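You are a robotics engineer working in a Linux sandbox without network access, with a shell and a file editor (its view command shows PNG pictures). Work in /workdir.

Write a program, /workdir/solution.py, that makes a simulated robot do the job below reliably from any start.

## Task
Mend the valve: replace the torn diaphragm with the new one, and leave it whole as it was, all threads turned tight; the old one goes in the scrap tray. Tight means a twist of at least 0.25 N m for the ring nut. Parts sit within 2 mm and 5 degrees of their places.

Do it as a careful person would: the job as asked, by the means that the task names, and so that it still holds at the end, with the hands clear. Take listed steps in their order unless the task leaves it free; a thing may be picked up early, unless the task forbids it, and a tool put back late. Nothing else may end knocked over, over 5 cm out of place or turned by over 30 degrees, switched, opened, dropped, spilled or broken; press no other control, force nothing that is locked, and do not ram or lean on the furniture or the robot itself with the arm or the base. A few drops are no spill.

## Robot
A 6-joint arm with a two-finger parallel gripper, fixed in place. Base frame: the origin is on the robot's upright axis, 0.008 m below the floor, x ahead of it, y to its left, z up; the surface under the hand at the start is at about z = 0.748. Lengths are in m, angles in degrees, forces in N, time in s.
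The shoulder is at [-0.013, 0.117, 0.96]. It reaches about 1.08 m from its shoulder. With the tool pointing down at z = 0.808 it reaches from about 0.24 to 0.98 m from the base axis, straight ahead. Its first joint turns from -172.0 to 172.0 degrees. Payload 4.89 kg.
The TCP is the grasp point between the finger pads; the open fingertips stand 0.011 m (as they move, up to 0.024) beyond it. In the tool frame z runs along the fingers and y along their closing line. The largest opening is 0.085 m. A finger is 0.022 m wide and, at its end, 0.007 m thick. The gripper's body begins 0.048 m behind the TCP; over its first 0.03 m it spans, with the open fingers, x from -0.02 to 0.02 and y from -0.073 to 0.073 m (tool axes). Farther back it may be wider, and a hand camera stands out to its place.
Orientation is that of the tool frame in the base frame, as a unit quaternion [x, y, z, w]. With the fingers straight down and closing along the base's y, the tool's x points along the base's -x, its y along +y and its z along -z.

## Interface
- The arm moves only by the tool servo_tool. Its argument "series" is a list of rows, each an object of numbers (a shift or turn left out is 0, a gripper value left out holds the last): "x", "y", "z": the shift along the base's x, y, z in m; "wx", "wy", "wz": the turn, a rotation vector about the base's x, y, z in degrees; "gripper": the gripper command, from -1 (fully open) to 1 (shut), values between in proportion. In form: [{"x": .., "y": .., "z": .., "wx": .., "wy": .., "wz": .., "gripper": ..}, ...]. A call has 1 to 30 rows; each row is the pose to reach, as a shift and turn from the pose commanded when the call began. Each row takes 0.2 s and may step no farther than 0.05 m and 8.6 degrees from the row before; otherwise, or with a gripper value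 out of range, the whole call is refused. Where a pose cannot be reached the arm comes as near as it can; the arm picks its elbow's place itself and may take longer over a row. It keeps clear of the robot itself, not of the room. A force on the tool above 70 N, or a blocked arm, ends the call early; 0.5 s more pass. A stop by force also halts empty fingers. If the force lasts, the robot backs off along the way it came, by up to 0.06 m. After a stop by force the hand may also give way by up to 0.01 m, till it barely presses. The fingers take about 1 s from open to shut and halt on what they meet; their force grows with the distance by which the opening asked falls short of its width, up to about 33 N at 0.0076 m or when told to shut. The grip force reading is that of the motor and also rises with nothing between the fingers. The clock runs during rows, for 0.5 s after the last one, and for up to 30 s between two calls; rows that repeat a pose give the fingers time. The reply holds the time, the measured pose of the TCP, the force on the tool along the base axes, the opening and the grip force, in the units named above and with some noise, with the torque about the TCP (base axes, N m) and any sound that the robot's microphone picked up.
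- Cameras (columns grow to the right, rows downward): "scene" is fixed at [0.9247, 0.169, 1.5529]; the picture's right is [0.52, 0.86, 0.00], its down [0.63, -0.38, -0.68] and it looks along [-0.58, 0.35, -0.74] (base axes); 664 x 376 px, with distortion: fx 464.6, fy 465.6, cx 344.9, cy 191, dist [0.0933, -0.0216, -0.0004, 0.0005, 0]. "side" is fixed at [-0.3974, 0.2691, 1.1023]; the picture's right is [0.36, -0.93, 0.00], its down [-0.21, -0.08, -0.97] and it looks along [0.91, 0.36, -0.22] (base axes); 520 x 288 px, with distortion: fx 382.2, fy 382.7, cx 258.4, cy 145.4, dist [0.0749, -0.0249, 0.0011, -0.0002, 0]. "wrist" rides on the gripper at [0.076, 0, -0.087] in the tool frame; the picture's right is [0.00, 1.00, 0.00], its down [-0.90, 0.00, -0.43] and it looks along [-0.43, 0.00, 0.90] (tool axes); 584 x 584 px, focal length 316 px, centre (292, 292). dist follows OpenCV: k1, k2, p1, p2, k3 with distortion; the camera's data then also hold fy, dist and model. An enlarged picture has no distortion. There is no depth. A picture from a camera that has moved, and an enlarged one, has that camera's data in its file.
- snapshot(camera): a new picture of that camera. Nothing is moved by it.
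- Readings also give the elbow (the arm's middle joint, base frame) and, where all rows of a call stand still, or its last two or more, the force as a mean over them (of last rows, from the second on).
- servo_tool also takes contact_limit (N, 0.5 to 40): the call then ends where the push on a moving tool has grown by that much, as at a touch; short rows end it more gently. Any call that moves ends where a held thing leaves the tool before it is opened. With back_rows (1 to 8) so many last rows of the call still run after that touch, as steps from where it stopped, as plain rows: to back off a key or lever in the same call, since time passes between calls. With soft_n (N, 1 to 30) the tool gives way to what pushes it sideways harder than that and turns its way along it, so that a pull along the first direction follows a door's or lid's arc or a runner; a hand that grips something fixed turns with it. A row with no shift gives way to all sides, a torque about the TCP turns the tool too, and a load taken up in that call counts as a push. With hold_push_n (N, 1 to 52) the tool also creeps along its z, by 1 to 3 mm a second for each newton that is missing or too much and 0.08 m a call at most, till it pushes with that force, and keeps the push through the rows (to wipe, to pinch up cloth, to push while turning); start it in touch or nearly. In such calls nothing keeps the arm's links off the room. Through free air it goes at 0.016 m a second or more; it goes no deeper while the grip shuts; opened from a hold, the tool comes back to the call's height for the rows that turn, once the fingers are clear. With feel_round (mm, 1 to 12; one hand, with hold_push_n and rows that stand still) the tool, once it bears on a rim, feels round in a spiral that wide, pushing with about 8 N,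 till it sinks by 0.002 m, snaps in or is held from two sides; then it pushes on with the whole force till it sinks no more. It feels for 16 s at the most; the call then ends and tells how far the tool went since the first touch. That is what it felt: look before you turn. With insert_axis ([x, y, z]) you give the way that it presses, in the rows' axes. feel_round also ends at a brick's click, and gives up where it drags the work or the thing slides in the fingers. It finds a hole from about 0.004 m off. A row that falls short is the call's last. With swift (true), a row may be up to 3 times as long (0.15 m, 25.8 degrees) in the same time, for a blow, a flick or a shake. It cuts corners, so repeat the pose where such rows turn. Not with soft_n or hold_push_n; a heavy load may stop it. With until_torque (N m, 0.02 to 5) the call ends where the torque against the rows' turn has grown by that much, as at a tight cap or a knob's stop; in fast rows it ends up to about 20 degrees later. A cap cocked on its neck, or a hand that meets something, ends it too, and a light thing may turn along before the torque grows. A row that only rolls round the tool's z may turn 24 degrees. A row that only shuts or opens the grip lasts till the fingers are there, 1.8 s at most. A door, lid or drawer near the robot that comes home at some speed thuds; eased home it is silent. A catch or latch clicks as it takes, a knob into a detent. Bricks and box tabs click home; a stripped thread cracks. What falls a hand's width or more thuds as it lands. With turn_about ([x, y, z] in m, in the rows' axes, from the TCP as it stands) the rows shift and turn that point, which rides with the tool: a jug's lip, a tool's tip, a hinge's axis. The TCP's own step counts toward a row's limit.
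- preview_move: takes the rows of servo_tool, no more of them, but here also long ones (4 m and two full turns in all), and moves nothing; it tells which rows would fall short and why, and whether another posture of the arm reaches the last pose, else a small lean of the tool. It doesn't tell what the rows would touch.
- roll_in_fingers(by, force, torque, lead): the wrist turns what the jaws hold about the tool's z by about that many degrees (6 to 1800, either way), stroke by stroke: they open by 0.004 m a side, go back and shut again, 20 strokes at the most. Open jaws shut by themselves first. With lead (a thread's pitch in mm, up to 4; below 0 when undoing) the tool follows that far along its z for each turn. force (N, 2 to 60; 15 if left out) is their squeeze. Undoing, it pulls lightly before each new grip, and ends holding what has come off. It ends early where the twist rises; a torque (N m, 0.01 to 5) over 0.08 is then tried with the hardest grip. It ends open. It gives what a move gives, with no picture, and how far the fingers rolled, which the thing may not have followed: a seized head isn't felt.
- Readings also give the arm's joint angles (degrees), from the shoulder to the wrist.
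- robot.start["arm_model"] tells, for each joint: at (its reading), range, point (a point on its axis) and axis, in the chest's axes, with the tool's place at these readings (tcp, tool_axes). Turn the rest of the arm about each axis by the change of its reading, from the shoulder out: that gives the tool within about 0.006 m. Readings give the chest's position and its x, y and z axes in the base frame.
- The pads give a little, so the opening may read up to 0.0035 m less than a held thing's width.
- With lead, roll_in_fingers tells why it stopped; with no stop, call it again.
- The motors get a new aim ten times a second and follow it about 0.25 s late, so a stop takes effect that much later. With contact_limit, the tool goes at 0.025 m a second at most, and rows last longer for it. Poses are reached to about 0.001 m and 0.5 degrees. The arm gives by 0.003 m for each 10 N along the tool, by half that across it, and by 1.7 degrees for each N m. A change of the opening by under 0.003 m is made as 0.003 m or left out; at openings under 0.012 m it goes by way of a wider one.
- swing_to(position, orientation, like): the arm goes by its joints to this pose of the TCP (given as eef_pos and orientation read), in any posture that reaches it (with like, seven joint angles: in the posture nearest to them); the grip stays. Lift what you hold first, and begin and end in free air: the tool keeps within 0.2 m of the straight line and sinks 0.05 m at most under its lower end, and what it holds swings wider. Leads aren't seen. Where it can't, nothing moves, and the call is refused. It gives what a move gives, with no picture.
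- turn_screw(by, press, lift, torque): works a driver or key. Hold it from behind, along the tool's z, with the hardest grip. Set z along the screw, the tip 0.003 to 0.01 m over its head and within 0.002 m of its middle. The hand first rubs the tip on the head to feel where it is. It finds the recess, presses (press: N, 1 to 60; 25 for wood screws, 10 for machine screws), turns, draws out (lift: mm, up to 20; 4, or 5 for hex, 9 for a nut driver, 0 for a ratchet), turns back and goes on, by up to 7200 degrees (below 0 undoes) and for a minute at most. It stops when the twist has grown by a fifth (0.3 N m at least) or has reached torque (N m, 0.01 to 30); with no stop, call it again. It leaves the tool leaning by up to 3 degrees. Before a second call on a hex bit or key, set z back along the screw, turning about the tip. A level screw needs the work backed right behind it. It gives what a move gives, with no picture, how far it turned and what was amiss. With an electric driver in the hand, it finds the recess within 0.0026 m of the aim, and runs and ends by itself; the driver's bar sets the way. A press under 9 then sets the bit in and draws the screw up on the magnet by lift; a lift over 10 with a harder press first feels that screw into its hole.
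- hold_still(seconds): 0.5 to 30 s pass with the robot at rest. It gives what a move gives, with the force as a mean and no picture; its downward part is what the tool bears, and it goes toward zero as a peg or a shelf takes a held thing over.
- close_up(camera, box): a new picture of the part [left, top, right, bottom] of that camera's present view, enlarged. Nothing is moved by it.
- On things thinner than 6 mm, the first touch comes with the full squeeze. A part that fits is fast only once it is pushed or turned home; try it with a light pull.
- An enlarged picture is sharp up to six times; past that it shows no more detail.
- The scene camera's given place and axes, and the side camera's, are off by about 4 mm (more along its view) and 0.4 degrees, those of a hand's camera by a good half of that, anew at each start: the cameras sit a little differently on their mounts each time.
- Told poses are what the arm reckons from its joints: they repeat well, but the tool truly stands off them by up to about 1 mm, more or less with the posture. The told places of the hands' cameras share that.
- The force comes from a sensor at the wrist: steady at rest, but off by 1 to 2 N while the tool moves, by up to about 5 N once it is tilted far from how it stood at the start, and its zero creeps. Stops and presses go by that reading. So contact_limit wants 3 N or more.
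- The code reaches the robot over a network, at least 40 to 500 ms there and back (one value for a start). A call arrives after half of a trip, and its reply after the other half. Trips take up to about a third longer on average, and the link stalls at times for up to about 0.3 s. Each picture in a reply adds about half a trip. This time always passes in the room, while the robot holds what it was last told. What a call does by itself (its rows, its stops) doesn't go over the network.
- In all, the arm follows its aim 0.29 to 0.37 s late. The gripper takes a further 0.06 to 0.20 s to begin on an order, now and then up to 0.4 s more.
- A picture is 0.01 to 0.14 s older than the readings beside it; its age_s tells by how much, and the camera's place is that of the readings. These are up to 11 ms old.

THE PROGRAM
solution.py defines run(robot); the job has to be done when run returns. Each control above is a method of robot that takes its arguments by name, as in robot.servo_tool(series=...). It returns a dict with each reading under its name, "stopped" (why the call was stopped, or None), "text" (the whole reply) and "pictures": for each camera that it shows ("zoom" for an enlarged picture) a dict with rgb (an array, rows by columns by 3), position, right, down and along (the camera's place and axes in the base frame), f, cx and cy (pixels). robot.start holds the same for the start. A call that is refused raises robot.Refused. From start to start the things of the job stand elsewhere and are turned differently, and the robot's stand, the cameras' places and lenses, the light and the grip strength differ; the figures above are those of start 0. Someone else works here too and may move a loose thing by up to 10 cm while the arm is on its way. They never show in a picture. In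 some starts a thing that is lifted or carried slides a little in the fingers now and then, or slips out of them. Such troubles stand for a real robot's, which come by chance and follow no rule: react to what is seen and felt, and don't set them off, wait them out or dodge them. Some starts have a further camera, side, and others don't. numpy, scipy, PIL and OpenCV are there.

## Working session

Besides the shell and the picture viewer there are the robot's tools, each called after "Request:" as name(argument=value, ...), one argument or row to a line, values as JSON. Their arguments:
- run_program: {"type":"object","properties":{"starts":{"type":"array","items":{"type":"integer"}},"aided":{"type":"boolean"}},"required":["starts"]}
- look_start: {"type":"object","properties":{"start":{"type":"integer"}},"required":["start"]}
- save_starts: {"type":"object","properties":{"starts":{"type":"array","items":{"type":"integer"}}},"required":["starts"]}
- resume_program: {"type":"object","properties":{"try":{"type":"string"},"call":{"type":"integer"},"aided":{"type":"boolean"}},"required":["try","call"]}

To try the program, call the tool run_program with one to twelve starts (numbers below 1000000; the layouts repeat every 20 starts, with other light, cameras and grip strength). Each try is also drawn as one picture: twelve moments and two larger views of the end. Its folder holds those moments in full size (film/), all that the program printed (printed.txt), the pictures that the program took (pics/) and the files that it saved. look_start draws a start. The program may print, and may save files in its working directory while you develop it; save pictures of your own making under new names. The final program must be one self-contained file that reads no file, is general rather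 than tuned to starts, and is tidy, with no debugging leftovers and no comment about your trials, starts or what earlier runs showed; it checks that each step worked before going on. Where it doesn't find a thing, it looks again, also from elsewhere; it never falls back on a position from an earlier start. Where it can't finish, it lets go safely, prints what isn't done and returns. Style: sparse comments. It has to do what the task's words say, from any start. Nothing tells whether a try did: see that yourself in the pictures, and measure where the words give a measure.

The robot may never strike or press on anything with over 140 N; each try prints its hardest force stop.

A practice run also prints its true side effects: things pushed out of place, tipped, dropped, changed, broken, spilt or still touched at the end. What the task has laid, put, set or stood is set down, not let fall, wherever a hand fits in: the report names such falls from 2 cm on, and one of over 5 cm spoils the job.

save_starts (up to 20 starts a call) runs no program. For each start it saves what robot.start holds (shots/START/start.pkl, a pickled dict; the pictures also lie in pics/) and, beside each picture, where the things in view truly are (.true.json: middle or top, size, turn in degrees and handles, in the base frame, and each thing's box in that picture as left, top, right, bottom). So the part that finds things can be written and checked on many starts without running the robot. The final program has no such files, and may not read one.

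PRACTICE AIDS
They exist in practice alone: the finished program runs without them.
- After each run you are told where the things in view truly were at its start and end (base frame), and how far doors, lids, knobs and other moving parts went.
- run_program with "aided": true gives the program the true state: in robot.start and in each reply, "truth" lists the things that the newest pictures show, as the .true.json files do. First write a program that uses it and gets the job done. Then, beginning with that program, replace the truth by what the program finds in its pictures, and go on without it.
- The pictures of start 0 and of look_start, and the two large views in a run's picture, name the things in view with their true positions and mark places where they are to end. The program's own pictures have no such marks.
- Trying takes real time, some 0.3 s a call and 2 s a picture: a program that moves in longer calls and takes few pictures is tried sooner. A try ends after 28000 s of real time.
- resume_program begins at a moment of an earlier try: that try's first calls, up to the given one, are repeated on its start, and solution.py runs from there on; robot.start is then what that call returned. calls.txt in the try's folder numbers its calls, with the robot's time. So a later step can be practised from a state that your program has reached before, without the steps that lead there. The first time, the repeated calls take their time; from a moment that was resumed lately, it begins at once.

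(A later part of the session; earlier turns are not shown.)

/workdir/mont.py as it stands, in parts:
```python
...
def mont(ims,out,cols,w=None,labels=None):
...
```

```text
dia time: 52.9 | eef_pos: [0.5737, 0.4688, 0.9197] | orientation: [-0.018, 1.0, 0.002, 0.001] | contact_force: [0.4, -0.2, -0.2] | mean force: [0.77, -0.2, -0.02] | ft_torque: [0.0, 0.06, -0.02] | grip_width: 0.0852 | gripper_force: 0.0 | joint angles: [31.2, 31.7, 0.0, 82.4, 114.3, 89.9, 29.2] | joints allow a turn about the tool's z of: [140.0, -200.0] []
dia time: 57.0 | eef_pos: [0.5729, 0.4692, 0.9199] | orientation: [-0.661, 0.751, -0.002, 0.001] | contact_force: [-0.2, 0.3, 0.2] | mean force: [-0.06, 0.34, 0.28] | ft_torque: [-0.05, -0.03, -0.01] | grip_width: 0.0852 | gripper_force: 0.0 | joint angles: [31.4, 31.8, 0.0, 82.2, 114.1, 90.2, -51.3] | joints allow a turn about the tool's z of: [220.0, -120.0] []
{'stopped': None, 'text': 'would fall short: row 1 (row 1: joint 3 at its end (1 is at the shoulder); short by 0.216 m and 0.0 degrees; no clear posture reaches the last pose from here)', 'would fall short': 'row 1 (row 1: joint 3 at its end (1 is at the shoulder); short by 0.216 m and 0.0 degrees; no clear posture reaches the last pose from here)', 'truth': [{'name': 'diaphragm', 'centre': [0.573, 0.469, 0.745], 'size': [0.038, 0.038, 0.028], 'yaw': -41.0, 'tilt': 0, 'foot_top_z': [0.73, 0.759]}, {'name': 'valve bonnet', 'centre': [0.395, 0.564, 0.836], 'size': [0.048, 0.048, 0.065], 'yaw': 6.0, 'tilt': 0, 'foot_top_z': [0.803, 0.868]}, {'name': 'ring nut', 'centre': [0.395, 0.564, 0.811], 'size': [0.06, 0.06, 0.02], 'yaw': 6.0, 'tilt': 0, 'foot_top_z': [0.801, 0.821]}, {'name': 'scrap tray', 'top': [0.174, 0.56, 0.744], 'size': [0.094, 0.08], 'yaw': 6.0}, {'name': 'sprinkler valve body',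 'centre': [0.395, 0.564, 0.775], 'size': [0.172, 0.111, 0.07], 'yaw': 6.0, 'tilt': 0, 'foot_top_z': [0.74, 0.81]}, {'name': 'valve repair board', 'centre': [0.391, 0.603, 0.735], 'size': [0.629, 0.197, 0.01], 'yaw': 6.0, 'tilt': 0, 'foot_top_z': [0.73, 0.74]}, {'name': 'scrap tray', 'centre': [0.174, 0.56, 0.75], 'size': [0.104, 0.09, 0.02], 'yaw': 6.0, 'tilt': 0, 'foot_top_z': [0.74, 0.76]}], 'pictures': {}}
grip 60.5 [0.5729, 0.4692, 0.9198] F [-0.3, 0.6, 0.6] T [-0.08, -0.04, 0.0] w 0.0552 0.0 None 
grip 63.5 [0.5729, 0.4692, 0.9198] F [0.0, 0.4, 0.3] T [-0.06, -0.01, 0.0] w 0.0244 0.0 None 
grip 66.0 [0.5729, 0.4692, 0.9198] F [0.0, 0.1, 0.4] T [-0.01, -0.01, 0.0] w 0.0112 0.1 None 
grip 68.3 [0.5729, 0.4692, 0.9198] F [-0.2, 0.2, 0.4] T [-0.04, -0.02, 0.0] w 0.0 27.3 None

start 7: the program ran to its end; ended at 60 s after 44 calls; force stops 0; side effects: none; picture: runs/006_start7/film.png
truly, at the start (base frame, m): diaphragm middle [0.728, 0.416, 0.757], turned 134.0 degrees; valve bonnet middle [0.516, 0.475, 0.836], turned -5.0 degrees; ring nut middle [0.516, 0.475, 0.812], turned -5.0 degrees; scrap tray top [0.32, 0.512, 0.747], turned -5.0 degrees; canning lid middle [-0.166, 0.651, 0.941], turned 75.0 degrees; new plum jam jar middle [-0.166, 0.651, 0.888], turned 75.0 degrees; canning lid middle [-0.157, 0.751, 0.941], turned 75.0 degrees; new apple sauce jar middle [-0.157, 0.751, 0.888], turned 75.0 degrees; empty can middle [-0.139, 0.834, 0.898], turned 95.0 degrees; empty can middle [-0.133, 0.909, 0.898], turned 55.0 degrees; scrap tray middle [0.32, 0.512, 0.753], turned -5.0 degrees; jar sealer pump middle [-0.298, 0.514, 0.982], slid to -0.0 (shut 0.0, open 0.038); jar sealer head middle [-0.28, 0.402, 1.011], slid to 0.0002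 (shut 0.0, open 0.034); jar sealer middle [-0.285, 0.446, 0.957], turned 85.0 degrees; empty can middle [-0.217, 0.917, 0.898], turned 135.0 degrees
truly, at the end (base frame, m): diaphragm middle [0.728, 0.416, 0.757], turned 134.0 degrees; valve bonnet middle [0.516, 0.475, 0.836], turned -5.0 degrees; ring nut middle [0.516, 0.475, 0.812], turned -5.0 degrees; scrap tray top [0.32, 0.512, 0.747], turned -5.0 degrees; sprinkler valve body middle [0.516, 0.475, 0.777], turned -5.0 degrees; valve repair board middle [0.519, 0.514, 0.738], turned -5.0 degrees
truly, parts that move: jar sealer pump slides from 0 (shut) to 38 (open) mm: -0 at the start, -0 to -0 on the way, -0 at the end; jar sealer head slides from 0 (shut) to 34 (open) mm: 0.2 at the start, 0.2 to 0.2 on the way, 0.2 at the end
2] w 0.0851 0.1 None 
dx 40.2 [0.5162, 0.4741, 0.9178] F [-0.2, -0.2, -0.5] T [0.02, -0.04, 0.01] w 0.0851 0.0 None 
dx 41.4 [0.5158, 0.4747, 0.918] F [-0.1, -0.9, -0.6] T [0.11, -0.02, -0.01] w 0.0851 0.2 None 
dia time: 47.3 | eef_pos: [0.7284, 0.4166, 0.9205] | orientation: [0.069, 0.998, 0.001, 0.0] | contact_force: [-1.0, 0.2, -0.2] | mean force: [-0.18, -0.32, -0.26] | ft_torque: [-0.04, -0.13, 0.02] | grip_width: 0.0851 | gripper_force: 0.0 | joint angles: [22.1, 44.4, 0.0, 60.6, 105.0, 89.9, 30.0] | joints allow a turn about the tool's z of: [140.0, -200.0] []
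dia time: 50.7 | eef_pos: [0.728, 0.416, 0.9206] | orientation: [-0.586, 0.81, 0.0, 0.002] | contact_force: [0.1, -1.2, -0.2] | mean force: [0.16, -1.06, -0.42] | ft_torque: [0.16, 0.02, 0.03] | grip_width: 0.0851 | gripper_force: 0.0 | joint angles: [22.1, 44.2, 0.0, 60.9, 105.3, 89.9, -49.8] | joints allow a turn about the tool's z of: [220.0, -120.0] []
{'stopped': None, 'text': 'would fall short: row 1 (row 1: joint 3 at its end (1 is at the shoulder); short by 0.306 m and 0.0 degrees; no clear posture reaches the last pose from here)', 'would fall short': 'row 1 (row 1: joint 3 at its end (1 is at the shoulder); short by 0.306 m and 0.0 degrees; no clear posture reaches the last pose from here)', 'truth': [{'name': 'diaphragm', 'centre': [0.728, 0.416, 0.757], 'size': [0.037, 0.037, 0.027], 'yaw': 134.0, 'tilt': 0, 'foot_top_z': [0.743, 0.771]}, {'name': 'valve bonnet', 'centre': [0.516, 0.475, 0.836], 'size': [0.046, 0.046, 0.063], 'yaw': -5.0, 'tilt': 0, 'foot_top_z': [0.805, 0.868]}, {'name': 'ring nut', 'centre': [0.516, 0.475, 0.812], 'size': [0.058, 0.058, 0.02], 'yaw': -5.0, 'tilt': 0, 'foot_top_z': [0.802, 0.822]}, {'name': 'scrap tray', 'top': [0.32, 0.512, 0.747], 'size': [0.094, 0.083], 'yaw': -5.0}, {'name': 'sprinkler valve body', 'centre': [0.516, 0.475, 0.777], 'size': [0.167, 0.108, 0.068], 'yaw': -5.0, 'tilt': 0, 'foot_top_z': [0.743, 0.811]}, {'name': 'valve repair board', 'centre': [0.519, 0.514, 0.738], 'size': [0.566, 0.192, 0.01], 'yaw': -5.0, 'tilt': 0, 'foot_top_z': [0.733, 0.743]}], 'pictures': {}}
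grip 53.4 [0.728, 0.416, 0.9206] F [0.4, -1.1, -0.2] T [0.14, 0.06, 0.03] w 0.0553 0.0 None 
grip 55.6 [0.7281, 0.416, 0.9206] F [0.8, -1.5, 0.1] T [0.2, 0.12, 0.03] w 0.0245 0.0 None 
grip 57.7 [0.7281, 0.416, 0.9206] F [0.3, -1.2, -0.2] T [0.16, 0.05, 0.03] w 0.0112 0.0 None 
grip 59.5 [0.7281, 0.416, 0.9206] F [0.3, -1.4, -0.5] T [0.19, 0.05, 0.03] w 0.0 16.2 None

start 9: the program ran to its end; ended at 57 s after 44 calls; force stops 0; side effects: none; picture: runs/006_start9/film.png
truly, at the start (base frame, m): diaphragm middle [0.855, 0.352, 0.751], turned 5.0 degrees; valve bonnet middle [0.655, 0.48, 0.843], turned -5.0 degrees; ring nut middle [0.655, 0.48, 0.817], turned -5.0 degrees; scrap tray top [0.462, 0.515, 0.749], turned -5.0 degrees; canning lid middle [-0.028, 0.651, 0.941], turned 75.0 degrees; new plum jam jar middle [-0.028, 0.651, 0.89], turned 75.0 degrees; canning lid middle [-0.019, 0.75, 0.941], turned 75.0 degrees; new apple sauce jar middle [-0.019, 0.75, 0.89], turned 75.0 degrees; jar sealer pump middle [-0.158, 0.511, 0.982], slid to -0.0 (shut 0.0, open 0.037); empty can middle [-0.002, 0.834, 0.893], turned 95.0 degrees; jar sealer head middle [-0.14, 0.402, 1.011], slid to 0.0002 (shut 0.0, open 0.034); jar sealer middle [-0.145, 0.445, 0.958], turned 85.0 degrees; empty can middle [0.004, 0.909, 0.893], turned 55.0 degrees; empty can middle [-0.081, 0.916, 0.893], turned 135.0 degrees; scrap tray middle [0.462, 0.515, 0.754], turned -5.0 degrees
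truly, at the end (base frame, m): diaphragm middle [0.855, 0.352, 0.751], turned 5.0 degrees; valve bonnet middle [0.655, 0.48, 0.843], turned -5.0 degrees; ring nut middle [0.655, 0.48, 0.817], turned -5.0 degrees; scrap tray top [0.462, 0.515, 0.749], turned -5.0 degrees; sprinkler valve body middle [0.655, 0.48, 0.78], turned -5.0 degrees; valve repair board middle [0.659, 0.517, 0.741], turned -5.0 degrees
truly, parts that move: jar sealer pump slides from 0 (shut) to 37 (open) mm: -0 at the start, -0 to -0 on the way, -0 at the end; jar sealer head slides from 0 (shut) to 34 (open) mm: 0.2 at the start, 0.2 to 0.2 on the way, 0.2 at the end
.04, 0.0] w 0.0853 0.1 None 
dx 39.1 [0.6555, 0.4799, 0.9257] F [0.4, -0.8, 0.1] T [0.11, 0.06, 0.0] w 0.0853 0.0 None 
dx 40.3 [0.6548, 0.4791, 0.9257] F [0.6, -0.9, 0.5] T [0.14, 0.1, -0.01] w 0.0853 0.1 None 
dia time: 46.0 | eef_pos: [0.855, 0.3511, 0.9197] | orientation: [0.14, 0.99, 0.002, -0.001] | contact_force: [-0.1, -0.4, 0.0] | mean force: [0.23, -0.49, 0.55] | ft_torque: [0.05, -0.01, 0.0] | grip_width: 0.0853 | gripper_force: 0.1 | joint angles: [14.9, 59.6, 0.0, 32.4, 92.0, 89.8, 31.0] | joints allow a turn about the tool's z of: [140.0, -200.0] []
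dia time: 49.4 | eef_pos: [0.855, 0.352, 0.9195] | orientation: [-0.529, 0.848, -0.001, 0.001] | contact_force: [-0.2, -1.1, 0.2] | mean force: [-0.08, -0.69, 0.22] | ft_torque: [0.15, -0.04, 0.0] | grip_width: 0.0853 | gripper_force: 0.0 | joint angles: [15.0, 59.8, 0.0, 32.0, 91.8, 90.1, -48.9] | joints allow a turn about the tool's z of: [220.0, -120.0] []
{'stopped': None, 'text': 'would fall short: row 1 (row 1: joint 3 at its end (1 is at the shoulder); short by 0.388 m and 0.0 degrees; no clear posture reaches the last pose from here)', 'would fall short': 'row 1 (row 1: joint 3 at its end (1 is at the shoulder); short by 0.388 m and 0.0 degrees; no clear posture reaches the last pose from here)', 'truth': [{'name': 'diaphragm', 'centre': [0.855, 0.352, 0.751], 'size': [0.039, 0.039, 0.029], 'yaw': 5.0, 'tilt': 0, 'foot_top_z': [0.736, 0.765]}, {'name': 'valve bonnet', 'centre': [0.655, 0.48, 0.843], 'size': [0.048, 0.048, 0.066], 'yaw': -5.0, 'tilt': 0, 'foot_top_z': [0.809, 0.876]}, {'name': 'ring nut', 'centre': [0.655, 0.48, 0.817], 'size': [0.061, 0.061, 0.021], 'yaw': -5.0, 'tilt': 0, 'foot_top_z': [0.807, 0.827]}, {'name': 'scrap tray', 'top': [0.462, 0.515, 0.749], 'size': [0.105, 0.085], 'yaw': -5.0}, {'name': 'sprinkler valve body', 'centre': [0.655, 0.48, 0.78], 'size': [0.175, 0.113, 0.071], 'yaw': -5.0, 'tilt': 0, 'foot_top_z': [0.745, 0.816]}, {'name': 'valve repair board', 'centre': [0.659, 0.517, 0.741], 'size': [0.558, 0.189, 0.009], 'yaw': -5.0, 'tilt': 0, 'foot_top_z': [0.736, 0.745]}], 'pictures': {}}
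grip 51.6 [0.855, 0.352, 0.9195] F [-0.2, -0.7, 0.0] T [0.09, -0.04, -0.01] w 0.0553 0.1 None 
grip 53.7 [0.855, 0.352, 0.9195] F [-0.3, -0.8, 0.2] T [0.11, -0.05, -0.01] w 0.0245 0.1 None 
grip 55.6 [0.855, 0.352, 0.9195] F [-0.1, -0.9, 0.3] T [0.12, -0.03, -0.01] w 0.0112 0.1 None 
grip 57.4 [0.855, 0.352, 0.9195] F [-0.2, -0.9, 0.0] T [0.11, -0.04, 0.0] w 0.0 19.9 None

start 11: the program ran to its end; ended at 56 s after 44 calls; force stops 0; side effects: none; picture: runs/006_start11/film.png
truly, at the start (base frame, m): diaphragm middle [0.847, 0.624, 0.762], turned -146.0 degrees; valve bonnet middle [0.573, 0.595, 0.846], turned -2.0 degrees; ring nut middle [0.573, 0.595, 0.82], turned -2.0 degrees; scrap tray top [0.358, 0.624, 0.751], turned -2.0 degrees
truly, at the end (base frame, m): diaphragm middle [0.847, 0.624, 0.762], turned -146.0 degrees; valve bonnet middle [0.573, 0.595, 0.846], turned -2.0 degrees; ring nut middle [0.573, 0.595, 0.82], turned -2.0 degrees; scrap tray top [0.358, 0.624, 0.751], turned -2.0 degrees; sprinkler valve body middle [0.573, 0.595, 0.783], turned -2.0 degrees; valve repair board middle [0.574, 0.635, 0.743], turned -2.0 degrees; valve leaflet middle [0.518, 0.894, 0.871], turned 2.0 degrees
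0.8] T [0.08, -0.04, 0.01] w 0.0853 0.1 None 
dia time: 44.7 | eef_pos: [0.7847, 0.5742, 0.9199] | orientation: [0.013, 0.965, 0.164, 0.204] | contact_force: [-1.3, -0.5, -1.2] | mean force: [-0.8, -0.42, -0.89] | ft_torque: [0.09, -0.26, 0.0] | grip_width: 0.0853 | gripper_force: 0.1 | joint angles: [28.8, 52.6, 0.0, 58.1, 140.8, 85.4, 31.6] | joints allow a turn about the tool's z of: [140.0, -200.0] []
dia time: 48.0 | eef_pos: [0.7848, 0.5742, 0.9201] | orientation: [-0.611, 0.749, -0.004, 0.257] | contact_force: [-1.4, -0.3, 0.4] | mean force: [-1.42, -0.31, -0.1] | ft_torque: [0.03, -0.2, -0.05] | grip_width: 0.0853 | gripper_force: 0.0 | joint angles: [28.8, 52.8, 0.0, 57.5, 139.6, 85.3, -48.4] | joints allow a turn about the tool's z of: [220.0, -120.0] []
{'stopped': None, 'text': 'would fall short: row 1 (row 1: joint 3 at its end (1 is at the shoulder); short by 0.322 m and 0.0 degrees; no clear posture reaches the last pose from here)', 'would fall short': 'row 1 (row 1: joint 3 at its end (1 is at the shoulder); short by 0.322 m and 0.0 degrees; no clear posture reaches the last pose from here)', 'truth': [{'name': 'diaphragm', 'centre': [0.847, 0.624, 0.762], 'size': [0.039, 0.039, 0.029], 'yaw': -146.0, 'tilt': 0, 'foot_top_z': [0.747, 0.776]}, {'name': 'valve bonnet', 'centre': [0.573, 0.595, 0.846], 'size': [0.049, 0.049, 0.067], 'yaw': -2.0, 'tilt': 0, 'foot_top_z': [0.812, 0.879]}, {'name': 'ring nut', 'centre': [0.573, 0.595, 0.82], 'size': [0.061, 0.061, 0.021], 'yaw': -2.0, 'tilt': 0, 'foot_top_z': [0.81, 0.83]}, {'name': 'scrap tray', 'top': [0.358, 0.624, 0.751], 'size': [0.102, 0.083], 'yaw': -2.0}, {'name': 'sprinkler valve body', 'centre': [0.573, 0.595, 0.783], 'size': [0.176, 0.114, 0.072], 'yaw': -2.0, 'tilt': 0, 'foot_top_z': [0.747, 0.819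]}, {'name': 'valve repair board', 'centre': [0.574, 0.635, 0.743], 'size': [0.615, 0.197, 0.009], 'yaw': -2.0, 'tilt': 0, 'foot_top_z': [0.738, 0.747]}, {'name': 'valve leaflet', 'centre': [0.518, 0.894, 0.871], 'size': [0.42, 0.193, 0.265], 'yaw': 2.0, 'tilt': 0, 'foot_top_z': [0.738, 1.004]}], 'pictures': {}}
grip 50.2 [0.7848, 0.5742, 0.9201] F [-1.1, -0.4, 0.3] T [0.03, -0.15, -0.02] w 0.0552 0.0 None 
grip 52.1 [0.7847, 0.5742, 0.9201] F [-1.4, -0.5, 0.1] T [0.06, -0.19, -0.03] w 0.0244 0.0 None 
grip 53.8 [0.7847, 0.5742, 0.9201] F [-1.5, -0.5, 0.3] T [0.05, -0.19, -0.03] w 0.0112 0.0 None 
grip 55.7 [0.7847, 0.5742, 0.9201] F [-1.4, -0.3, 0.3] T [0.03, -0.19, -0.04] w 0.0 26.8 None

start 12: the program ran to its end; ended at 53 s after 44 calls; force stops 0; side effects: none; picture: runs/006_start12/film.png
truly, at the start (base frame, m): diaphragm middle [0.721, 0.409, 0.756], turned -153.0 degrees; valve bonnet middle [0.46, 0.472, 0.839], turned -2.0 degrees; ring nut middle [0.46, 0.472, 0.814], turned -2.0 degrees; scrap tray top [0.262, 0.5, 0.746], turned -2.0 degrees; sprinkler valve body middle [0.46, 0.472, 0.777], turned -2.0 degrees
truly, at the end (base frame, m): diaphragm middle [0.721, 0.409, 0.756], turned -153.0 degrees; valve bonnet middle [0.46, 0.472, 0.839], turned -2.0 degrees; ring nut middle [0.46, 0.472, 0.814], turned -2.0 degrees; scrap tray top [0.262, 0.5, 0.746], turned -2.0 degrees; sprinkler valve body middle [0.46, 0.472, 0.777], turned -2.0 degrees; valve repair board middle [0.461, 0.512, 0.737], turned -2.0 degrees
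 0.0] w 0.0851 0.2 None 
dx 35.5 [0.4603, 0.4714, 0.9228] F [-0.2, -0.1, -0.2] T [0.01, -0.03, 0.0] w 0.0851 0.1 None 
dx 36.5 [0.4603, 0.4714, 0.9228] F [0.2, -0.1, -0.3] T [0.01, 0.03, 0.0] w 0.0851 0.0 None 
dia time: 42.4 | eef_pos: [0.7216, 0.409, 0.9201] | orientation: [0.07, 0.998, 0.003, 0.002] | contact_force: [0.0, 0.2, 0.0] | mean force: [0.49, 0.12, 0.01] | ft_torque: [-0.04, -0.01, -0.01] | grip_width: 0.0851 | gripper_force: 0.1 | joint angles: [21.8, 42.7, 0.0, 63.7, 106.8, 89.8, 29.7] | joints allow a turn about the tool's z of: [140.0, -200.0] []
dia time: 45.5 | eef_pos: [0.721, 0.4094, 0.9198] | orientation: [-0.584, 0.812, -0.001, 0.0] | contact_force: [-0.1, 0.0, 0.0] | mean force: [-0.01, -0.14, -0.19] | ft_torque: [0.0, -0.01, 0.0] | grip_width: 0.0851 | gripper_force: 0.0 | joint angles: [21.9, 42.9, 0.0, 63.3, 106.2, 90.1, -49.6] | joints allow a turn about the tool's z of: [220.0, -120.0] []
{'stopped': None, 'text': 'would fall short: row 1 (row 1: joint 3 at its end (1 is at the shoulder); short by 0.296 m and 0.0 degrees; no clear posture reaches the last pose from here)', 'would fall short': 'row 1 (row 1: joint 3 at its end (1 is at the shoulder); short by 0.296 m and 0.0 degrees; no clear posture reaches the last pose from here)', 'truth': [{'name': 'diaphragm', 'centre': [0.721, 0.409, 0.756], 'size': [0.039, 0.039, 0.029], 'yaw': -153.0, 'tilt': 0, 'foot_top_z': [0.742, 0.771]}, {'name': 'valve bonnet', 'centre': [0.46, 0.472, 0.839], 'size': [0.049, 0.049, 0.067], 'yaw': -2.0, 'tilt': 0, 'foot_top_z': [0.806, 0.873]}, {'name': 'ring nut', 'centre': [0.46, 0.472, 0.814], 'size': [0.061, 0.061, 0.021], 'yaw': -2.0, 'tilt': 0, 'foot_top_z': [0.804, 0.824]}, {'name': 'scrap tray', 'top': [0.262, 0.5, 0.746], 'size': [0.098, 0.08], 'yaw': -2.0},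 {'name': 'sprinkler valve body', 'centre': [0.46, 0.472, 0.777], 'size': [0.175, 0.114, 0.071], 'yaw': -2.0, 'tilt': 0, 'foot_top_z': [0.742, 0.813]}, {'name': 'valve repair board', 'centre': [0.461, 0.512, 0.737], 'size': [0.569, 0.202, 0.009], 'yaw': -2.0, 'tilt': 0, 'foot_top_z': [0.733, 0.742]}], 'pictures': {}}
grip 47.7 [0.7211, 0.4094, 0.9199] F [0.1, 0.1, 0.0] T [-0.02, 0.02, -0.01] w 0.0552 0.0 None 
grip 49.7 [0.7211, 0.4094, 0.9199] F [0.0, -0.1, 0.1] T [0.01, 0.01, -0.01] w 0.0243 0.1 None 
grip 51.5 [0.7211, 0.4094, 0.9198] F [0.2, -0.2, 0.0] T [0.04, 0.03, 0.0] w 0.0112 0.0 None 
grip 53.2 [0.7211, 0.4094, 0.9199] F [-0.1, -0.1, 0.0] T [0.03, -0.01, 0.0] w 0.0 22.7 None

start 13: the program ran to its end; ended at 56 s after 44 calls; force stops 0; side effects: none; picture: runs/006_start13/film.png
truly, at the start (base frame, m): diaphragm middle [0.821, 0.725, 0.755], turned 161.0 degrees; valve bonnet middle [0.555, 0.71, 0.832], turned 5.0 degrees; ring nut middle [0.555, 0.71, 0.808], turned 5.0 degrees; scrap tray top [0.36, 0.714, 0.745], turned 5.0 degrees; canning lid middle [-0.147, 0.768, 0.939], turned 85.0 degrees; jar sealer head middle [-0.216, 0.503, 1.011], slid to 0.0002 (shut 0.0, open 0.034); new plum jam jar middle [-0.147, 0.768, 0.887], turned 85.0 degrees; scrap tray middle [0.36, 0.714, 0.751], turned 5.0 degrees; jar sealer pump middle [-0.253, 0.61, 0.982], slid to -0.0 (shut 0.0, open 0.038); jar sealer middle [-0.229, 0.545, 0.957], turned 95.0 degrees; canning lid middle [-0.155, 0.867, 0.939], turned 85.0 degrees; new apple sauce jar middle [-0.155, 0.867, 0.887], turned 85.0 degrees
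truly, at the end (base frame, m): diaphragm middle [0.821, 0.725, 0.755], turned 161.0 degrees; valve bonnet middle [0.555, 0.71, 0.832], turned 5.0 degrees; ring nut middle [0.555, 0.71, 0.808], turned 5.0 degrees; scrap tray top [0.36, 0.714, 0.745], turned 5.0 degrees; sprinkler valve body middle [0.555, 0.71, 0.774], turned 5.0 degrees; valve repair board middle [0.552, 0.751, 0.737], turned 5.0 degrees; scrap tray middle [0.36, 0.714, 0.751], turned 5.0 degrees
truly, parts that move: jar sealer head slides from 0 (shut) to 34 (open) mm: 0.2 at the start, 0.2 to 0.2 on the way, 0.2 at the end; jar sealer pump slides from 0 (shut) to 38 (open) mm: -0 at the start, -0 to -0 on the way, -0 at the end
.9124] F [-0.4, -0.4, -0.1] T [0.02, -0.04, 0.01] w 0.0851 0.1 None 
dia time: 44.6 | eef_pos: [0.7631, 0.6693, 0.9193] | orientation: [-0.029, 0.965, 0.171, 0.195] | contact_force: [0.0, -0.3, 0.1] | mean force: [-0.2, -0.02, 0.29] | ft_torque: [0.02, 0.07, 0.05] | grip_width: 0.0851 | gripper_force: 0.1 | joint angles: [34.6, 60.6, 0.0, 42.5, 132.9, 85.7, 32.3] | joints allow a turn about the tool's z of: [140.0, -200.0] []
dia time: 48.1 | eef_pos: [0.763, 0.6694, 0.9207] | orientation: [-0.642, 0.722, 0.01, 0.258] | contact_force: [-1.2, 0.0, -0.2] | mean force: [-1.09, 0.03, -0.27] | ft_torque: [0.01, -0.1, -0.02] | grip_width: 0.0851 | gripper_force: 0.0 | joint angles: [34.5, 60.6, 0.0, 42.3, 132.5, 85.3, -47.6] | joints allow a turn about the tool's z of: [220.0, -120.0] []
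{'stopped': None, 'text': 'would fall short: row 1 (row 1: joint 3 at its end (1 is at the shoulder); short by 0.37 m and 0.0 degrees; no clear posture reaches the last pose from here)', 'would fall short': 'row 1 (row 1: joint 3 at its end (1 is at the shoulder); short by 0.37 m and 0.0 degrees; no clear posture reaches the last pose from here)', 'truth': [{'name': 'diaphragm', 'centre': [0.821, 0.725, 0.755], 'size': [0.036, 0.036, 0.027], 'yaw': 161.0, 'tilt': 0, 'foot_top_z': [0.741, 0.768]}, {'name': 'valve bonnet', 'centre': [0.555, 0.71, 0.832], 'size': [0.045, 0.045, 0.061], 'yaw': 5.0, 'tilt': 0, 'foot_top_z': [0.801, 0.862]}, {'name': 'ring nut', 'centre': [0.555, 0.71, 0.808], 'size': [0.056, 0.056, 0.019], 'yaw': 5.0, 'tilt': 0, 'foot_top_z': [0.798, 0.817]}, {'name': 'scrap tray', 'top': [0.36, 0.714, 0.745], 'size': [0.094, 0.074], 'yaw': 5.0}, {'name': 'sprinkler valve body', 'centre': [0.555, 0.71, 0.774], 'size': [0.162, 0.105, 0.066], 'yaw': 5.0, 'tilt': 0, 'foot_top_z': [0.741, 0.807]}, {'name': 'valve repair board', 'centre': [0.552, 0.751, 0.737], 'size': [0.554, 0.205, 0.009], 'yaw': 5.0, 'tilt': 0, 'foot_top_z': [0.732, 0.741]}, {'name': 'scrap tray', 'centre': [0.36, 0.714, 0.751], 'size': [0.104, 0.083, 0.02], 'yaw': 5.0, 'tilt': 0, 'foot_top_z': [0.741, 0.761]}], 'pictures': {}}
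grip 50.3 [0.763, 0.6695, 0.9207] F [-0.9, 0.0, 0.0] T [0.0, -0.06, -0.01] w 0.0551 0.2 None 
grip 52.5 [0.763, 0.6694, 0.9207] F [-1.5, 0.3, -0.3] T [-0.03, -0.16, -0.06] w 0.0244 0.0 None 
grip 54.2 [0.763, 0.6695, 0.9207] F [-1.1, 0.1, -0.4] T [0.0, -0.09, -0.02] w 0.0112 0.0 None 
grip 55.9 [0.763, 0.6695, 0.9207] F [-1.5, 0.2, -0.3] T [-0.01, -0.13, -0.05] w 0.0 21.8 None

start 14: the program ran to its end; ended at 57 s after 44 calls; force stops 0; side effects: none; picture: runs/006_start14/film.png
truly, at the start (base frame, m): diaphragm middle [0.74, 0.513, 0.76], turned 51.0 degrees; valve bonnet middle [0.519, 0.539, 0.839], turned 1.0 degrees; ring nut middle [0.519, 0.539, 0.814], turned 1.0 degrees; scrap tray top [0.312, 0.555, 0.75], turned 1.0 degrees; scrap tray middle [0.312, 0.555, 0.756], turned 1.0 degrees; canning lid middle [-0.178, 0.641, 0.944], turned 81.0 degrees; new plum jam jar middle [-0.178, 0.641, 0.891], turned 81.0 degrees; canning lid middle [-0.18, 0.741, 0.944], turned 81.0 degrees; new apple sauce jar middle [-0.18, 0.741, 0.891], turned 81.0 degrees; empty can middle [-0.172, 0.826, 0.9], turned 101.0 degrees; sprinkler valve body middle [0.519, 0.539, 0.78], turned 1.0 degrees
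truly, at the end (base frame, m): diaphragm middle [0.74, 0.513, 0.76], turned 51.0 degrees; valve bonnet middle [0.519, 0.539, 0.839], turned 1.0 degrees; ring nut middle [0.519, 0.539, 0.814], turned 1.0 degrees; scrap tray top [0.312, 0.555, 0.75], turned 1.0 degrees; sprinkler valve body middle [0.519, 0.539, 0.78], turned 1.0 degrees; valve repair board middle [0.518, 0.578, 0.741], turned 1.0 degrees; valve leaflet middle [0.52, 0.891, 0.869], turned -17.0 degrees
2 None 
dx 39.7 [0.5189, 0.5392, 0.9197] F [1.1, 0.1, 1.0] T [-0.02, 0.17, 0.01] w 0.0851 0.2 None 
dia time: 45.6 | eef_pos: [0.7401, 0.5129, 0.9194] | orientation: [0.025, 1.0, -0.001, -0.001] | contact_force: [0.7, 0.0, 0.1] | mean force: [0.77, 0.02, 0.32] | ft_torque: [-0.01, 0.1, 0.01] | grip_width: 0.0851 | gripper_force: 0.1 | joint angles: [28.0, 55.7, 0.0, 39.7, 95.4, 90.0, 30.7] | joints allow a turn about the tool's z of: [140.0, -200.0] []
dia time: 49.0 | eef_pos: [0.74, 0.5131, 0.9204] | orientation: [-0.624, 0.782, 0.002, 0.0] | contact_force: [0.2, 0.3, 0.0] | mean force: [0.46, 0.2, 0.34] | ft_torque: [-0.06, 0.03, 0.0] | grip_width: 0.0851 | gripper_force: 0.1 | joint angles: [27.9, 55.7, 0.0, 39.7, 95.3, 89.8, -49.2] | joints allow a turn about the tool's z of: [220.0, -120.0] []
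{'stopped': None, 'text': 'would fall short: row 1 (row 1: joint 3 at its end (1 is at the shoulder); short by 0.372 m and 0.0 degrees; no clear posture reaches the last pose from here)', 'would fall short': 'row 1 (row 1: joint 3 at its end (1 is at the shoulder); short by 0.372 m and 0.0 degrees; no clear posture reaches the last pose from here)', 'truth': [{'name': 'diaphragm', 'centre': [0.74, 0.513, 0.76], 'size': [0.037, 0.037, 0.027], 'yaw': 51.0, 'tilt': 0, 'foot_top_z': [0.746, 0.773]}, {'name': 'valve bonnet', 'centre': [0.519, 0.539, 0.839], 'size': [0.046, 0.046, 0.063], 'yaw': 1.0, 'tilt': 0, 'foot_top_z': [0.807, 0.87]}, {'name': 'ring nut', 'centre': [0.519, 0.539, 0.814], 'size': [0.058, 0.058, 0.02], 'yaw': 1.0, 'tilt': 0, 'foot_top_z': [0.805, 0.824]}, {'name': 'scrap tray', 'top': [0.312, 0.555, 0.75], 'size': [0.103, 0.075], 'yaw': 1.0}, {'name': 'sprinkler valve body', 'centre': [0.519, 0.539, 0.78], 'size': [0.167, 0.108, 0.068], 'yaw': 1.0, 'tilt': 0, 'foot_top_z': [0.746, 0.814]}, {'name': 'valve repair board', 'centre': [0.518, 0.578, 0.741], 'size': [0.59, 0.197, 0.01], 'yaw': 1.0, 'tilt': 0, 'foot_top_z': [0.736, 0.746]}, {'name': 'valve leaflet', 'centre': [0.52, 0.891, 0.869], 'size': [0.42, 0.193, 0.265], 'yaw': -17.0, 'tilt': 0, 'foot_top_z': [0.736, 1.001]}], 'pictures': {}}
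grip 51.3 [0.74, 0.5131, 0.9204] F [0.2, 0.3, 0.2] T [-0.06, 0.01, 0.0] w 0.0552 0.1 None 
grip 53.4 [0.74, 0.5131, 0.9205] F [0.5, 0.5, 0.1] T [-0.1, 0.06, 0.0] w 0.0244 0.1 None 
grip 55.4 [0.74, 0.5131, 0.9205] F [0.5, 0.6, 0.3] T [-0.11, 0.07, 0.0] w 0.0112 0.0 None 
grip 57.2 [0.74, 0.5131, 0.9205] F [0.3, 0.4, 0.2] T [-0.08, 0.05, 0.0] w 0.0 21.9 None

start 15: the program ran to its end; ended at 53 s after 44 calls; force stops 0; side effects: none; picture: runs/006_start15/film.png
truly, at the start (base frame, m): diaphragm middle [0.684, 0.583, 0.757], turned -126.0 degrees; valve bonnet middle [0.488, 0.641, 0.844], turned 3.0 degrees; ring nut middle [0.488, 0.641, 0.818], turned 3.0 degrees; scrap tray top [0.27, 0.649, 0.75], turned 3.0 degrees; sprinkler valve body middle [0.488, 0.641, 0.781], turned 3.0 degrees; scrap tray middle [0.27, 0.649, 0.756], turned 3.0 degrees; valve repair board middle [0.486, 0.679, 0.741], turned 3.0 degrees
truly, at the end (base frame, m): diaphragm middle [0.684, 0.583, 0.757], turned -126.0 degrees; valve bonnet middle [0.488, 0.641, 0.844], turned 3.0 degrees; ring nut middle [0.488, 0.641, 0.818], turned 3.0 degrees; scrap tray top [0.27, 0.649, 0.75], turned 3.0 degrees; sprinkler valve body middle [0.488, 0.641, 0.781], turned 3.0 degrees; valve repair board middle [0.486, 0.679, 0.741], turned 3.0 degrees
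0, 0.01] w 0.0851 0.0 None 
dx 35.1 [0.4884, 0.6412, 0.927] F [0.0, -0.1, 0.4] T [0.01, 0.0, 0.01] w 0.0851 0.0 None 
dx 36.2 [0.4884, 0.6412, 0.927] F [0.0, 0.2, 0.4] T [-0.05, -0.02, 0.01] w 0.0851 0.0 None 
dia time: 41.9 | eef_pos: [0.6839, 0.5829, 0.9202] | orientation: [-0.025, 1.0, 0.002, 0.002] | contact_force: [-0.7, -0.1, -0.3] | mean force: [-0.27, -0.14, 0.28] | ft_torque: [0.02, -0.12, -0.01] | grip_width: 0.0851 | gripper_force: 0.2 | joint angles: [34.0, 55.9, 0.0, 39.4, 95.6, 89.9, 31.1] | joints allow a turn about the tool's z of: [140.0, -200.0] []
dia time: 45.4 | eef_pos: [0.6841, 0.5831, 0.9202] | orientation: [-0.663, 0.749, 0.001, -0.002] | contact_force: [-0.3, -0.3, -0.1] | mean force: [-0.06, -0.3, -0.07] | ft_torque: [0.02, -0.04, 0.0] | grip_width: 0.0851 | gripper_force: 0.0 | joint angles: [34.0, 56.3, 0.0, 38.6, 94.7, 89.9, -49.0] | joints allow a turn about the tool's z of: [220.0, -120.0] []
{'stopped': None, 'text': 'would fall short: row 1 (row 1: joint 3 at its end (1 is at the shoulder); short by 0.377 m and 0.0 degrees; no clear posture reaches the last pose from here)', 'would fall short': 'row 1 (row 1: joint 3 at its end (1 is at the shoulder); short by 0.377 m and 0.0 degrees; no clear posture reaches the last pose from here)', 'truth': [{'name': 'diaphragm', 'centre': [0.684, 0.583, 0.757], 'size': [0.039, 0.039, 0.029], 'yaw': -126.0, 'tilt': 26, 'foot_top_z': [0.732, 0.782]}, {'name': 'valve bonnet', 'centre': [0.488, 0.641, 0.844], 'size': [0.049, 0.049, 0.067], 'yaw': 3.0, 'tilt': 0, 'foot_top_z': [0.81, 0.877]}, {'name': 'ring nut', 'centre': [0.488, 0.641, 0.818], 'size': [0.061, 0.061, 0.021], 'yaw': 3.0, 'tilt': 0, 'foot_top_z': [0.808, 0.828]}, {'name': 'scrap tray', 'top': [0.27, 0.649, 0.75], 'size': [0.1, 0.082], 'yaw':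 3.0}, {'name': 'sprinkler valve body', 'centre': [0.488, 0.641, 0.781], 'size': [0.176, 0.114, 0.071], 'yaw': 3.0, 'tilt': 0, 'foot_top_z': [0.746, 0.817]}, {'name': 'valve repair board', 'centre': [0.486, 0.679, 0.741], 'size': [0.621, 0.192, 0.01], 'yaw': 3.0, 'tilt': 0, 'foot_top_z': [0.736, 0.746]}], 'pictures': {}}
grip 47.5 [0.684, 0.5831, 0.9202] F [-0.4, 0.0, 0.0] T [0.0, -0.06, 0.0] w 0.0552 0.0 None 
grip 49.6 [0.684, 0.5831, 0.9202] F [-0.3, 0.0, 0.2] T [-0.01, -0.04, 0.0] w 0.0244 0.0 None 
grip 51.4 [0.684, 0.5831, 0.9202] F [-0.3, -0.2, 0.2] T [0.01, -0.04, 0.0] w 0.0113 0.1 None 
grip 53.2 [0.684, 0.5831, 0.9202] F [-0.4, 0.2, 0.2] T [-0.03, -0.06, 0.01] w 0.0 16.6 None

start 17: the program ran to its end; ended at 74 s after 44 calls; force stops 0; side effects: none; picture: runs/006_start17/film.png
truly, at the start (base frame, m): diaphragm middle [0.742, 0.576, 0.756], turned 135.0 degrees; valve bonnet middle [0.584, 0.606, 0.835], turned 2.0 degrees; ring nut middle [0.584, 0.606, 0.811], turned 2.0 degrees; scrap tray top [0.363, 0.617, 0.746], turned 2.0 degrees
truly, at the end (base frame, m): diaphragm middle [0.742, 0.576, 0.756], turned 135.0 degrees; valve bonnet middle [0.584, 0.606, 0.835], turned 2.0 degrees; ring nut middle [0.584, 0.606, 0.811], turned 2.0 degrees; scrap tray top [0.363, 0.617, 0.746], turned 2.0 degrees; sprinkler valve body middle [0.584, 0.606, 0.776], turned 2.0 degrees; valve repair board middle [0.583, 0.645, 0.737], turned 2.0 degrees; scrap tray middle [0.363, 0.617, 0.751], turned 2.0 degrees
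 0.917] F [0.1, 0.2, -0.2] T [-0.02, 0.03, 0.02] w 0.0851 0.1 None 
dia time: 57.2 | eef_pos: [0.6808, 0.5245, 0.9204] | orientation: [-0.003, 0.966, 0.165, 0.199] | contact_force: [0.1, 1.4, -0.7] | mean force: [0.53, 1.26, -0.09] | ft_torque: [-0.13, 0.01, -0.03] | grip_width: 0.0851 | gripper_force: 0.0 | joint angles: [29.1, 38.2, 0.0, 84.7, 152.5, 84.7, 30.2] | joints allow a turn about the tool's z of: [140.0, -200.0] []
dia time: 61.4 | eef_pos: [0.6806, 0.5247, 0.9195] | orientation: [-0.621, 0.74, 0.001, 0.259] | contact_force: [0.2, 0.7, 0.2] | mean force: [0.14, 0.85, 0.03] | ft_torque: [-0.06, 0.07, 0.04] | grip_width: 0.0851 | gripper_force: 0.0 | joint angles: [29.0, 38.2, 0.0, 84.8, 152.6, 84.4, -49.5] | joints allow a turn about the tool's z of: [220.0, -120.0] []
{'stopped': None, 'text': 'would fall short: row 1 (row 1: joint 3 at its end (1 is at the shoulder); short by 0.211 m and 0.0 degrees; no clear posture reaches the last pose from here)', 'would fall short': 'row 1 (row 1: joint 3 at its end (1 is at the shoulder); short by 0.211 m and 0.0 degrees; no clear posture reaches the last pose from here)', 'truth': [{'name': 'diaphragm', 'centre': [0.742, 0.576, 0.756], 'size': [0.037, 0.037, 0.027], 'yaw': 135.0, 'tilt': 0, 'foot_top_z': [0.742, 0.77]}, {'name': 'valve bonnet', 'centre': [0.584, 0.606, 0.835], 'size': [0.046, 0.046, 0.063], 'yaw': 2.0, 'tilt': 0, 'foot_top_z': [0.803, 0.867]}, {'name': 'ring nut', 'centre': [0.584, 0.606, 0.811], 'size': [0.058, 0.058, 0.02], 'yaw': 2.0, 'tilt': 0, 'foot_top_z': [0.801, 0.821]}, {'name': 'scrap tray', 'top': [0.363, 0.617, 0.746], 'size': [0.099, 0.077], 'yaw': 2.0}, {'name': 'sprinkler valve body', 'centre': [0.584, 0.606, 0.776], 'size': [0.167, 0.108, 0.068], 'yaw': 2.0, 'tilt': 0, 'foot_top_z': [0.742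, 0.81]}, {'name': 'valve repair board', 'centre': [0.583, 0.645, 0.737], 'size': [0.631, 0.196, 0.009], 'yaw': 2.0, 'tilt': 0, 'foot_top_z': [0.733, 0.742]}, {'name': 'scrap tray', 'centre': [0.363, 0.617, 0.751], 'size': [0.109, 0.087, 0.019], 'yaw': 2.0, 'tilt': 0, 'foot_top_z': [0.742, 0.761]}], 'pictures': {}}
grip 65.4 [0.6806, 0.5247, 0.9196] F [0.0, 0.8, 0.0] T [-0.07, 0.03, 0.02] w 0.0551 0.1 None 
grip 68.4 [0.6806, 0.5247, 0.9196] F [-0.1, 0.9, -0.3] T [-0.07, -0.01, 0.02] w 0.0243 0.0 None 
grip 71.2 [0.6806, 0.5247, 0.9196] F [0.2, 0.7, -0.1] T [-0.06, 0.05, 0.03] w 0.011 0.1 None 
grip 73.7 [0.6806, 0.5247, 0.9196] F [0.1, 1.0, -0.1] T [-0.08, 0.03, 0.01] w 0.0 20.1 None
```

```bash
cd /workdir; mkdir -p data; for i in 0 2 3 6 7 9 11 12 13 14 15 17; do cp runs/006_start$i/data.pkl data/a$i.pkl; done; for i in 0 7 9; do grep -E "^(fine|dx)" runs/006_start$i/printed.txt | cut -c1-42 | tr '\n' ';'; echo; done; grep -h -c "out of reach" runs/006_start*/printed.txt | tr '\n' ' '; cat > ld.py <<'EOF'
import pickle,cv2,numpy as np
SA=[0,2,3,6,7,9,11,12,13,14,15,17]
def load(f):
    D=pickle.load(open(f,'rb'))
    for d in D:
        d['pic']['rgb']=cv2.imdecode(d['pic'].pop('png'),1)[:,:,::-1].copy()
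    return D
EOF
python3 - <<'EOF'
from ld import *; from mont import mont
ims=[];lab=[]
for s in SA:
    D=load(f'data/a{s}.pkl')
    if s==0: print([(i,d['tag'],d['pic']['rgb'].shape,d['pic']['f']) for i,d in enumerate(D)])
    for i in (2,10,13): ims.append(D[i]['pic']['rgb'][:,:,::-1]); lab.append(s)
mont(ims,'tmp/m.png',6,320,lab)
EOF
```

```text
fine 34.0 [0.4277, 0.5567, 0.9259] F [0.1,;fine 35.3 [0.4282, 0.558, 0.9259] F [0.3, ;fine 36.6 [0.4287, 0.5563, 0.926] F [-0.1,;fine 37.9 [0.4279, 0.5569, 0.926] F [0.5, ;dx 39.2 [0.4279, 0.5569, 0.926] F [0.4, 0.;dx 40.5 [0.4279, 0.5569, 0.9261] F [0.3, 0;dx 41.8 [0.4279, 0.5569, 0.9261] F [0.4, 0;dx 43.1 [0.4279, 0.5569, 0.926] F [0.4, 0.;
fine 33.0 [0.5158, 0.4749, 0.9178] F [-0.2;fine 34.2 [0.5168, 0.4755, 0.9179] F [-0.1;fine 35.4 [0.5158, 0.4749, 0.9188] F [-0.4;fine 36.6 [0.5157, 0.4748, 0.9179] F [0.0,;dx 37.8 [0.5156, 0.4747, 0.9179] F [-0.2, ;dx 39.0 [0.5163, 0.474, 0.9178] F [0.0, -0;dx 40.2 [0.5162, 0.4741, 0.9178] F [-0.2, ;dx 41.4 [0.5158, 0.4747, 0.918] F [-0.1, -;
fine 32.0 [0.6551, 0.4789, 0.9265] F [0.1,;fine 33.1 [0.655, 0.4803, 0.9255] F [-0.1,;fine 34.4 [0.6551, 0.4804, 0.9266] F [-0.3;fine 35.6 [0.655, 0.4793, 0.9254] F [-0.1,;dx 36.8 [0.6551, 0.4792, 0.9255] F [-0.1, ;dx 37.9 [0.6555, 0.4799, 0.9256] F [0.2, -;dx 39.1 [0.6555, 0.4799, 0.9257] F [0.4, -;dx 40.3 [0.6548, 0.4791, 0.9257] F [0.6, -;
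0 0 0 1 0 0 0 1 1 0 0 0 [(0, 'scene', (377, 664, 3), 473.0), (1, 'scenez', (377, 664, 3), 1829.0), (2, 'over0', (584, 584, 3), 316.2), (3, 'over0s', (584, 584, 3), 316.2), (4, 'over90', (584, 584, 3), 316.2), (5, 'cal', (584, 584, 3), 1112.3), (6, 'cal', (584, 584, 3), 1055.1), (7, 'cal', (584, 584, 3), 1442.5), (8, 'cal', (584, 584, 3), 1061.1), (9, 'cal', (584, 584, 3), 1073.5), (10, 'cal', (584, 584, 3), 1003.5), (11, 'cal', (584, 584, 3), 1105.6), (12, 'tray', (584, 584, 3), 316.2), (13, 'dia', (584, 584, 3), 1846.4), (14, 'dia', (584, 584, 3), 1846.4), (15, 'diafull', (584, 584, 3), 316.2), (16, 'fingers', (584, 584, 3), 316.2), (17, 'fingers', (584, 584, 3), 316.2), (18, 'fingers', (584, 584, 3), 316.2)]
```

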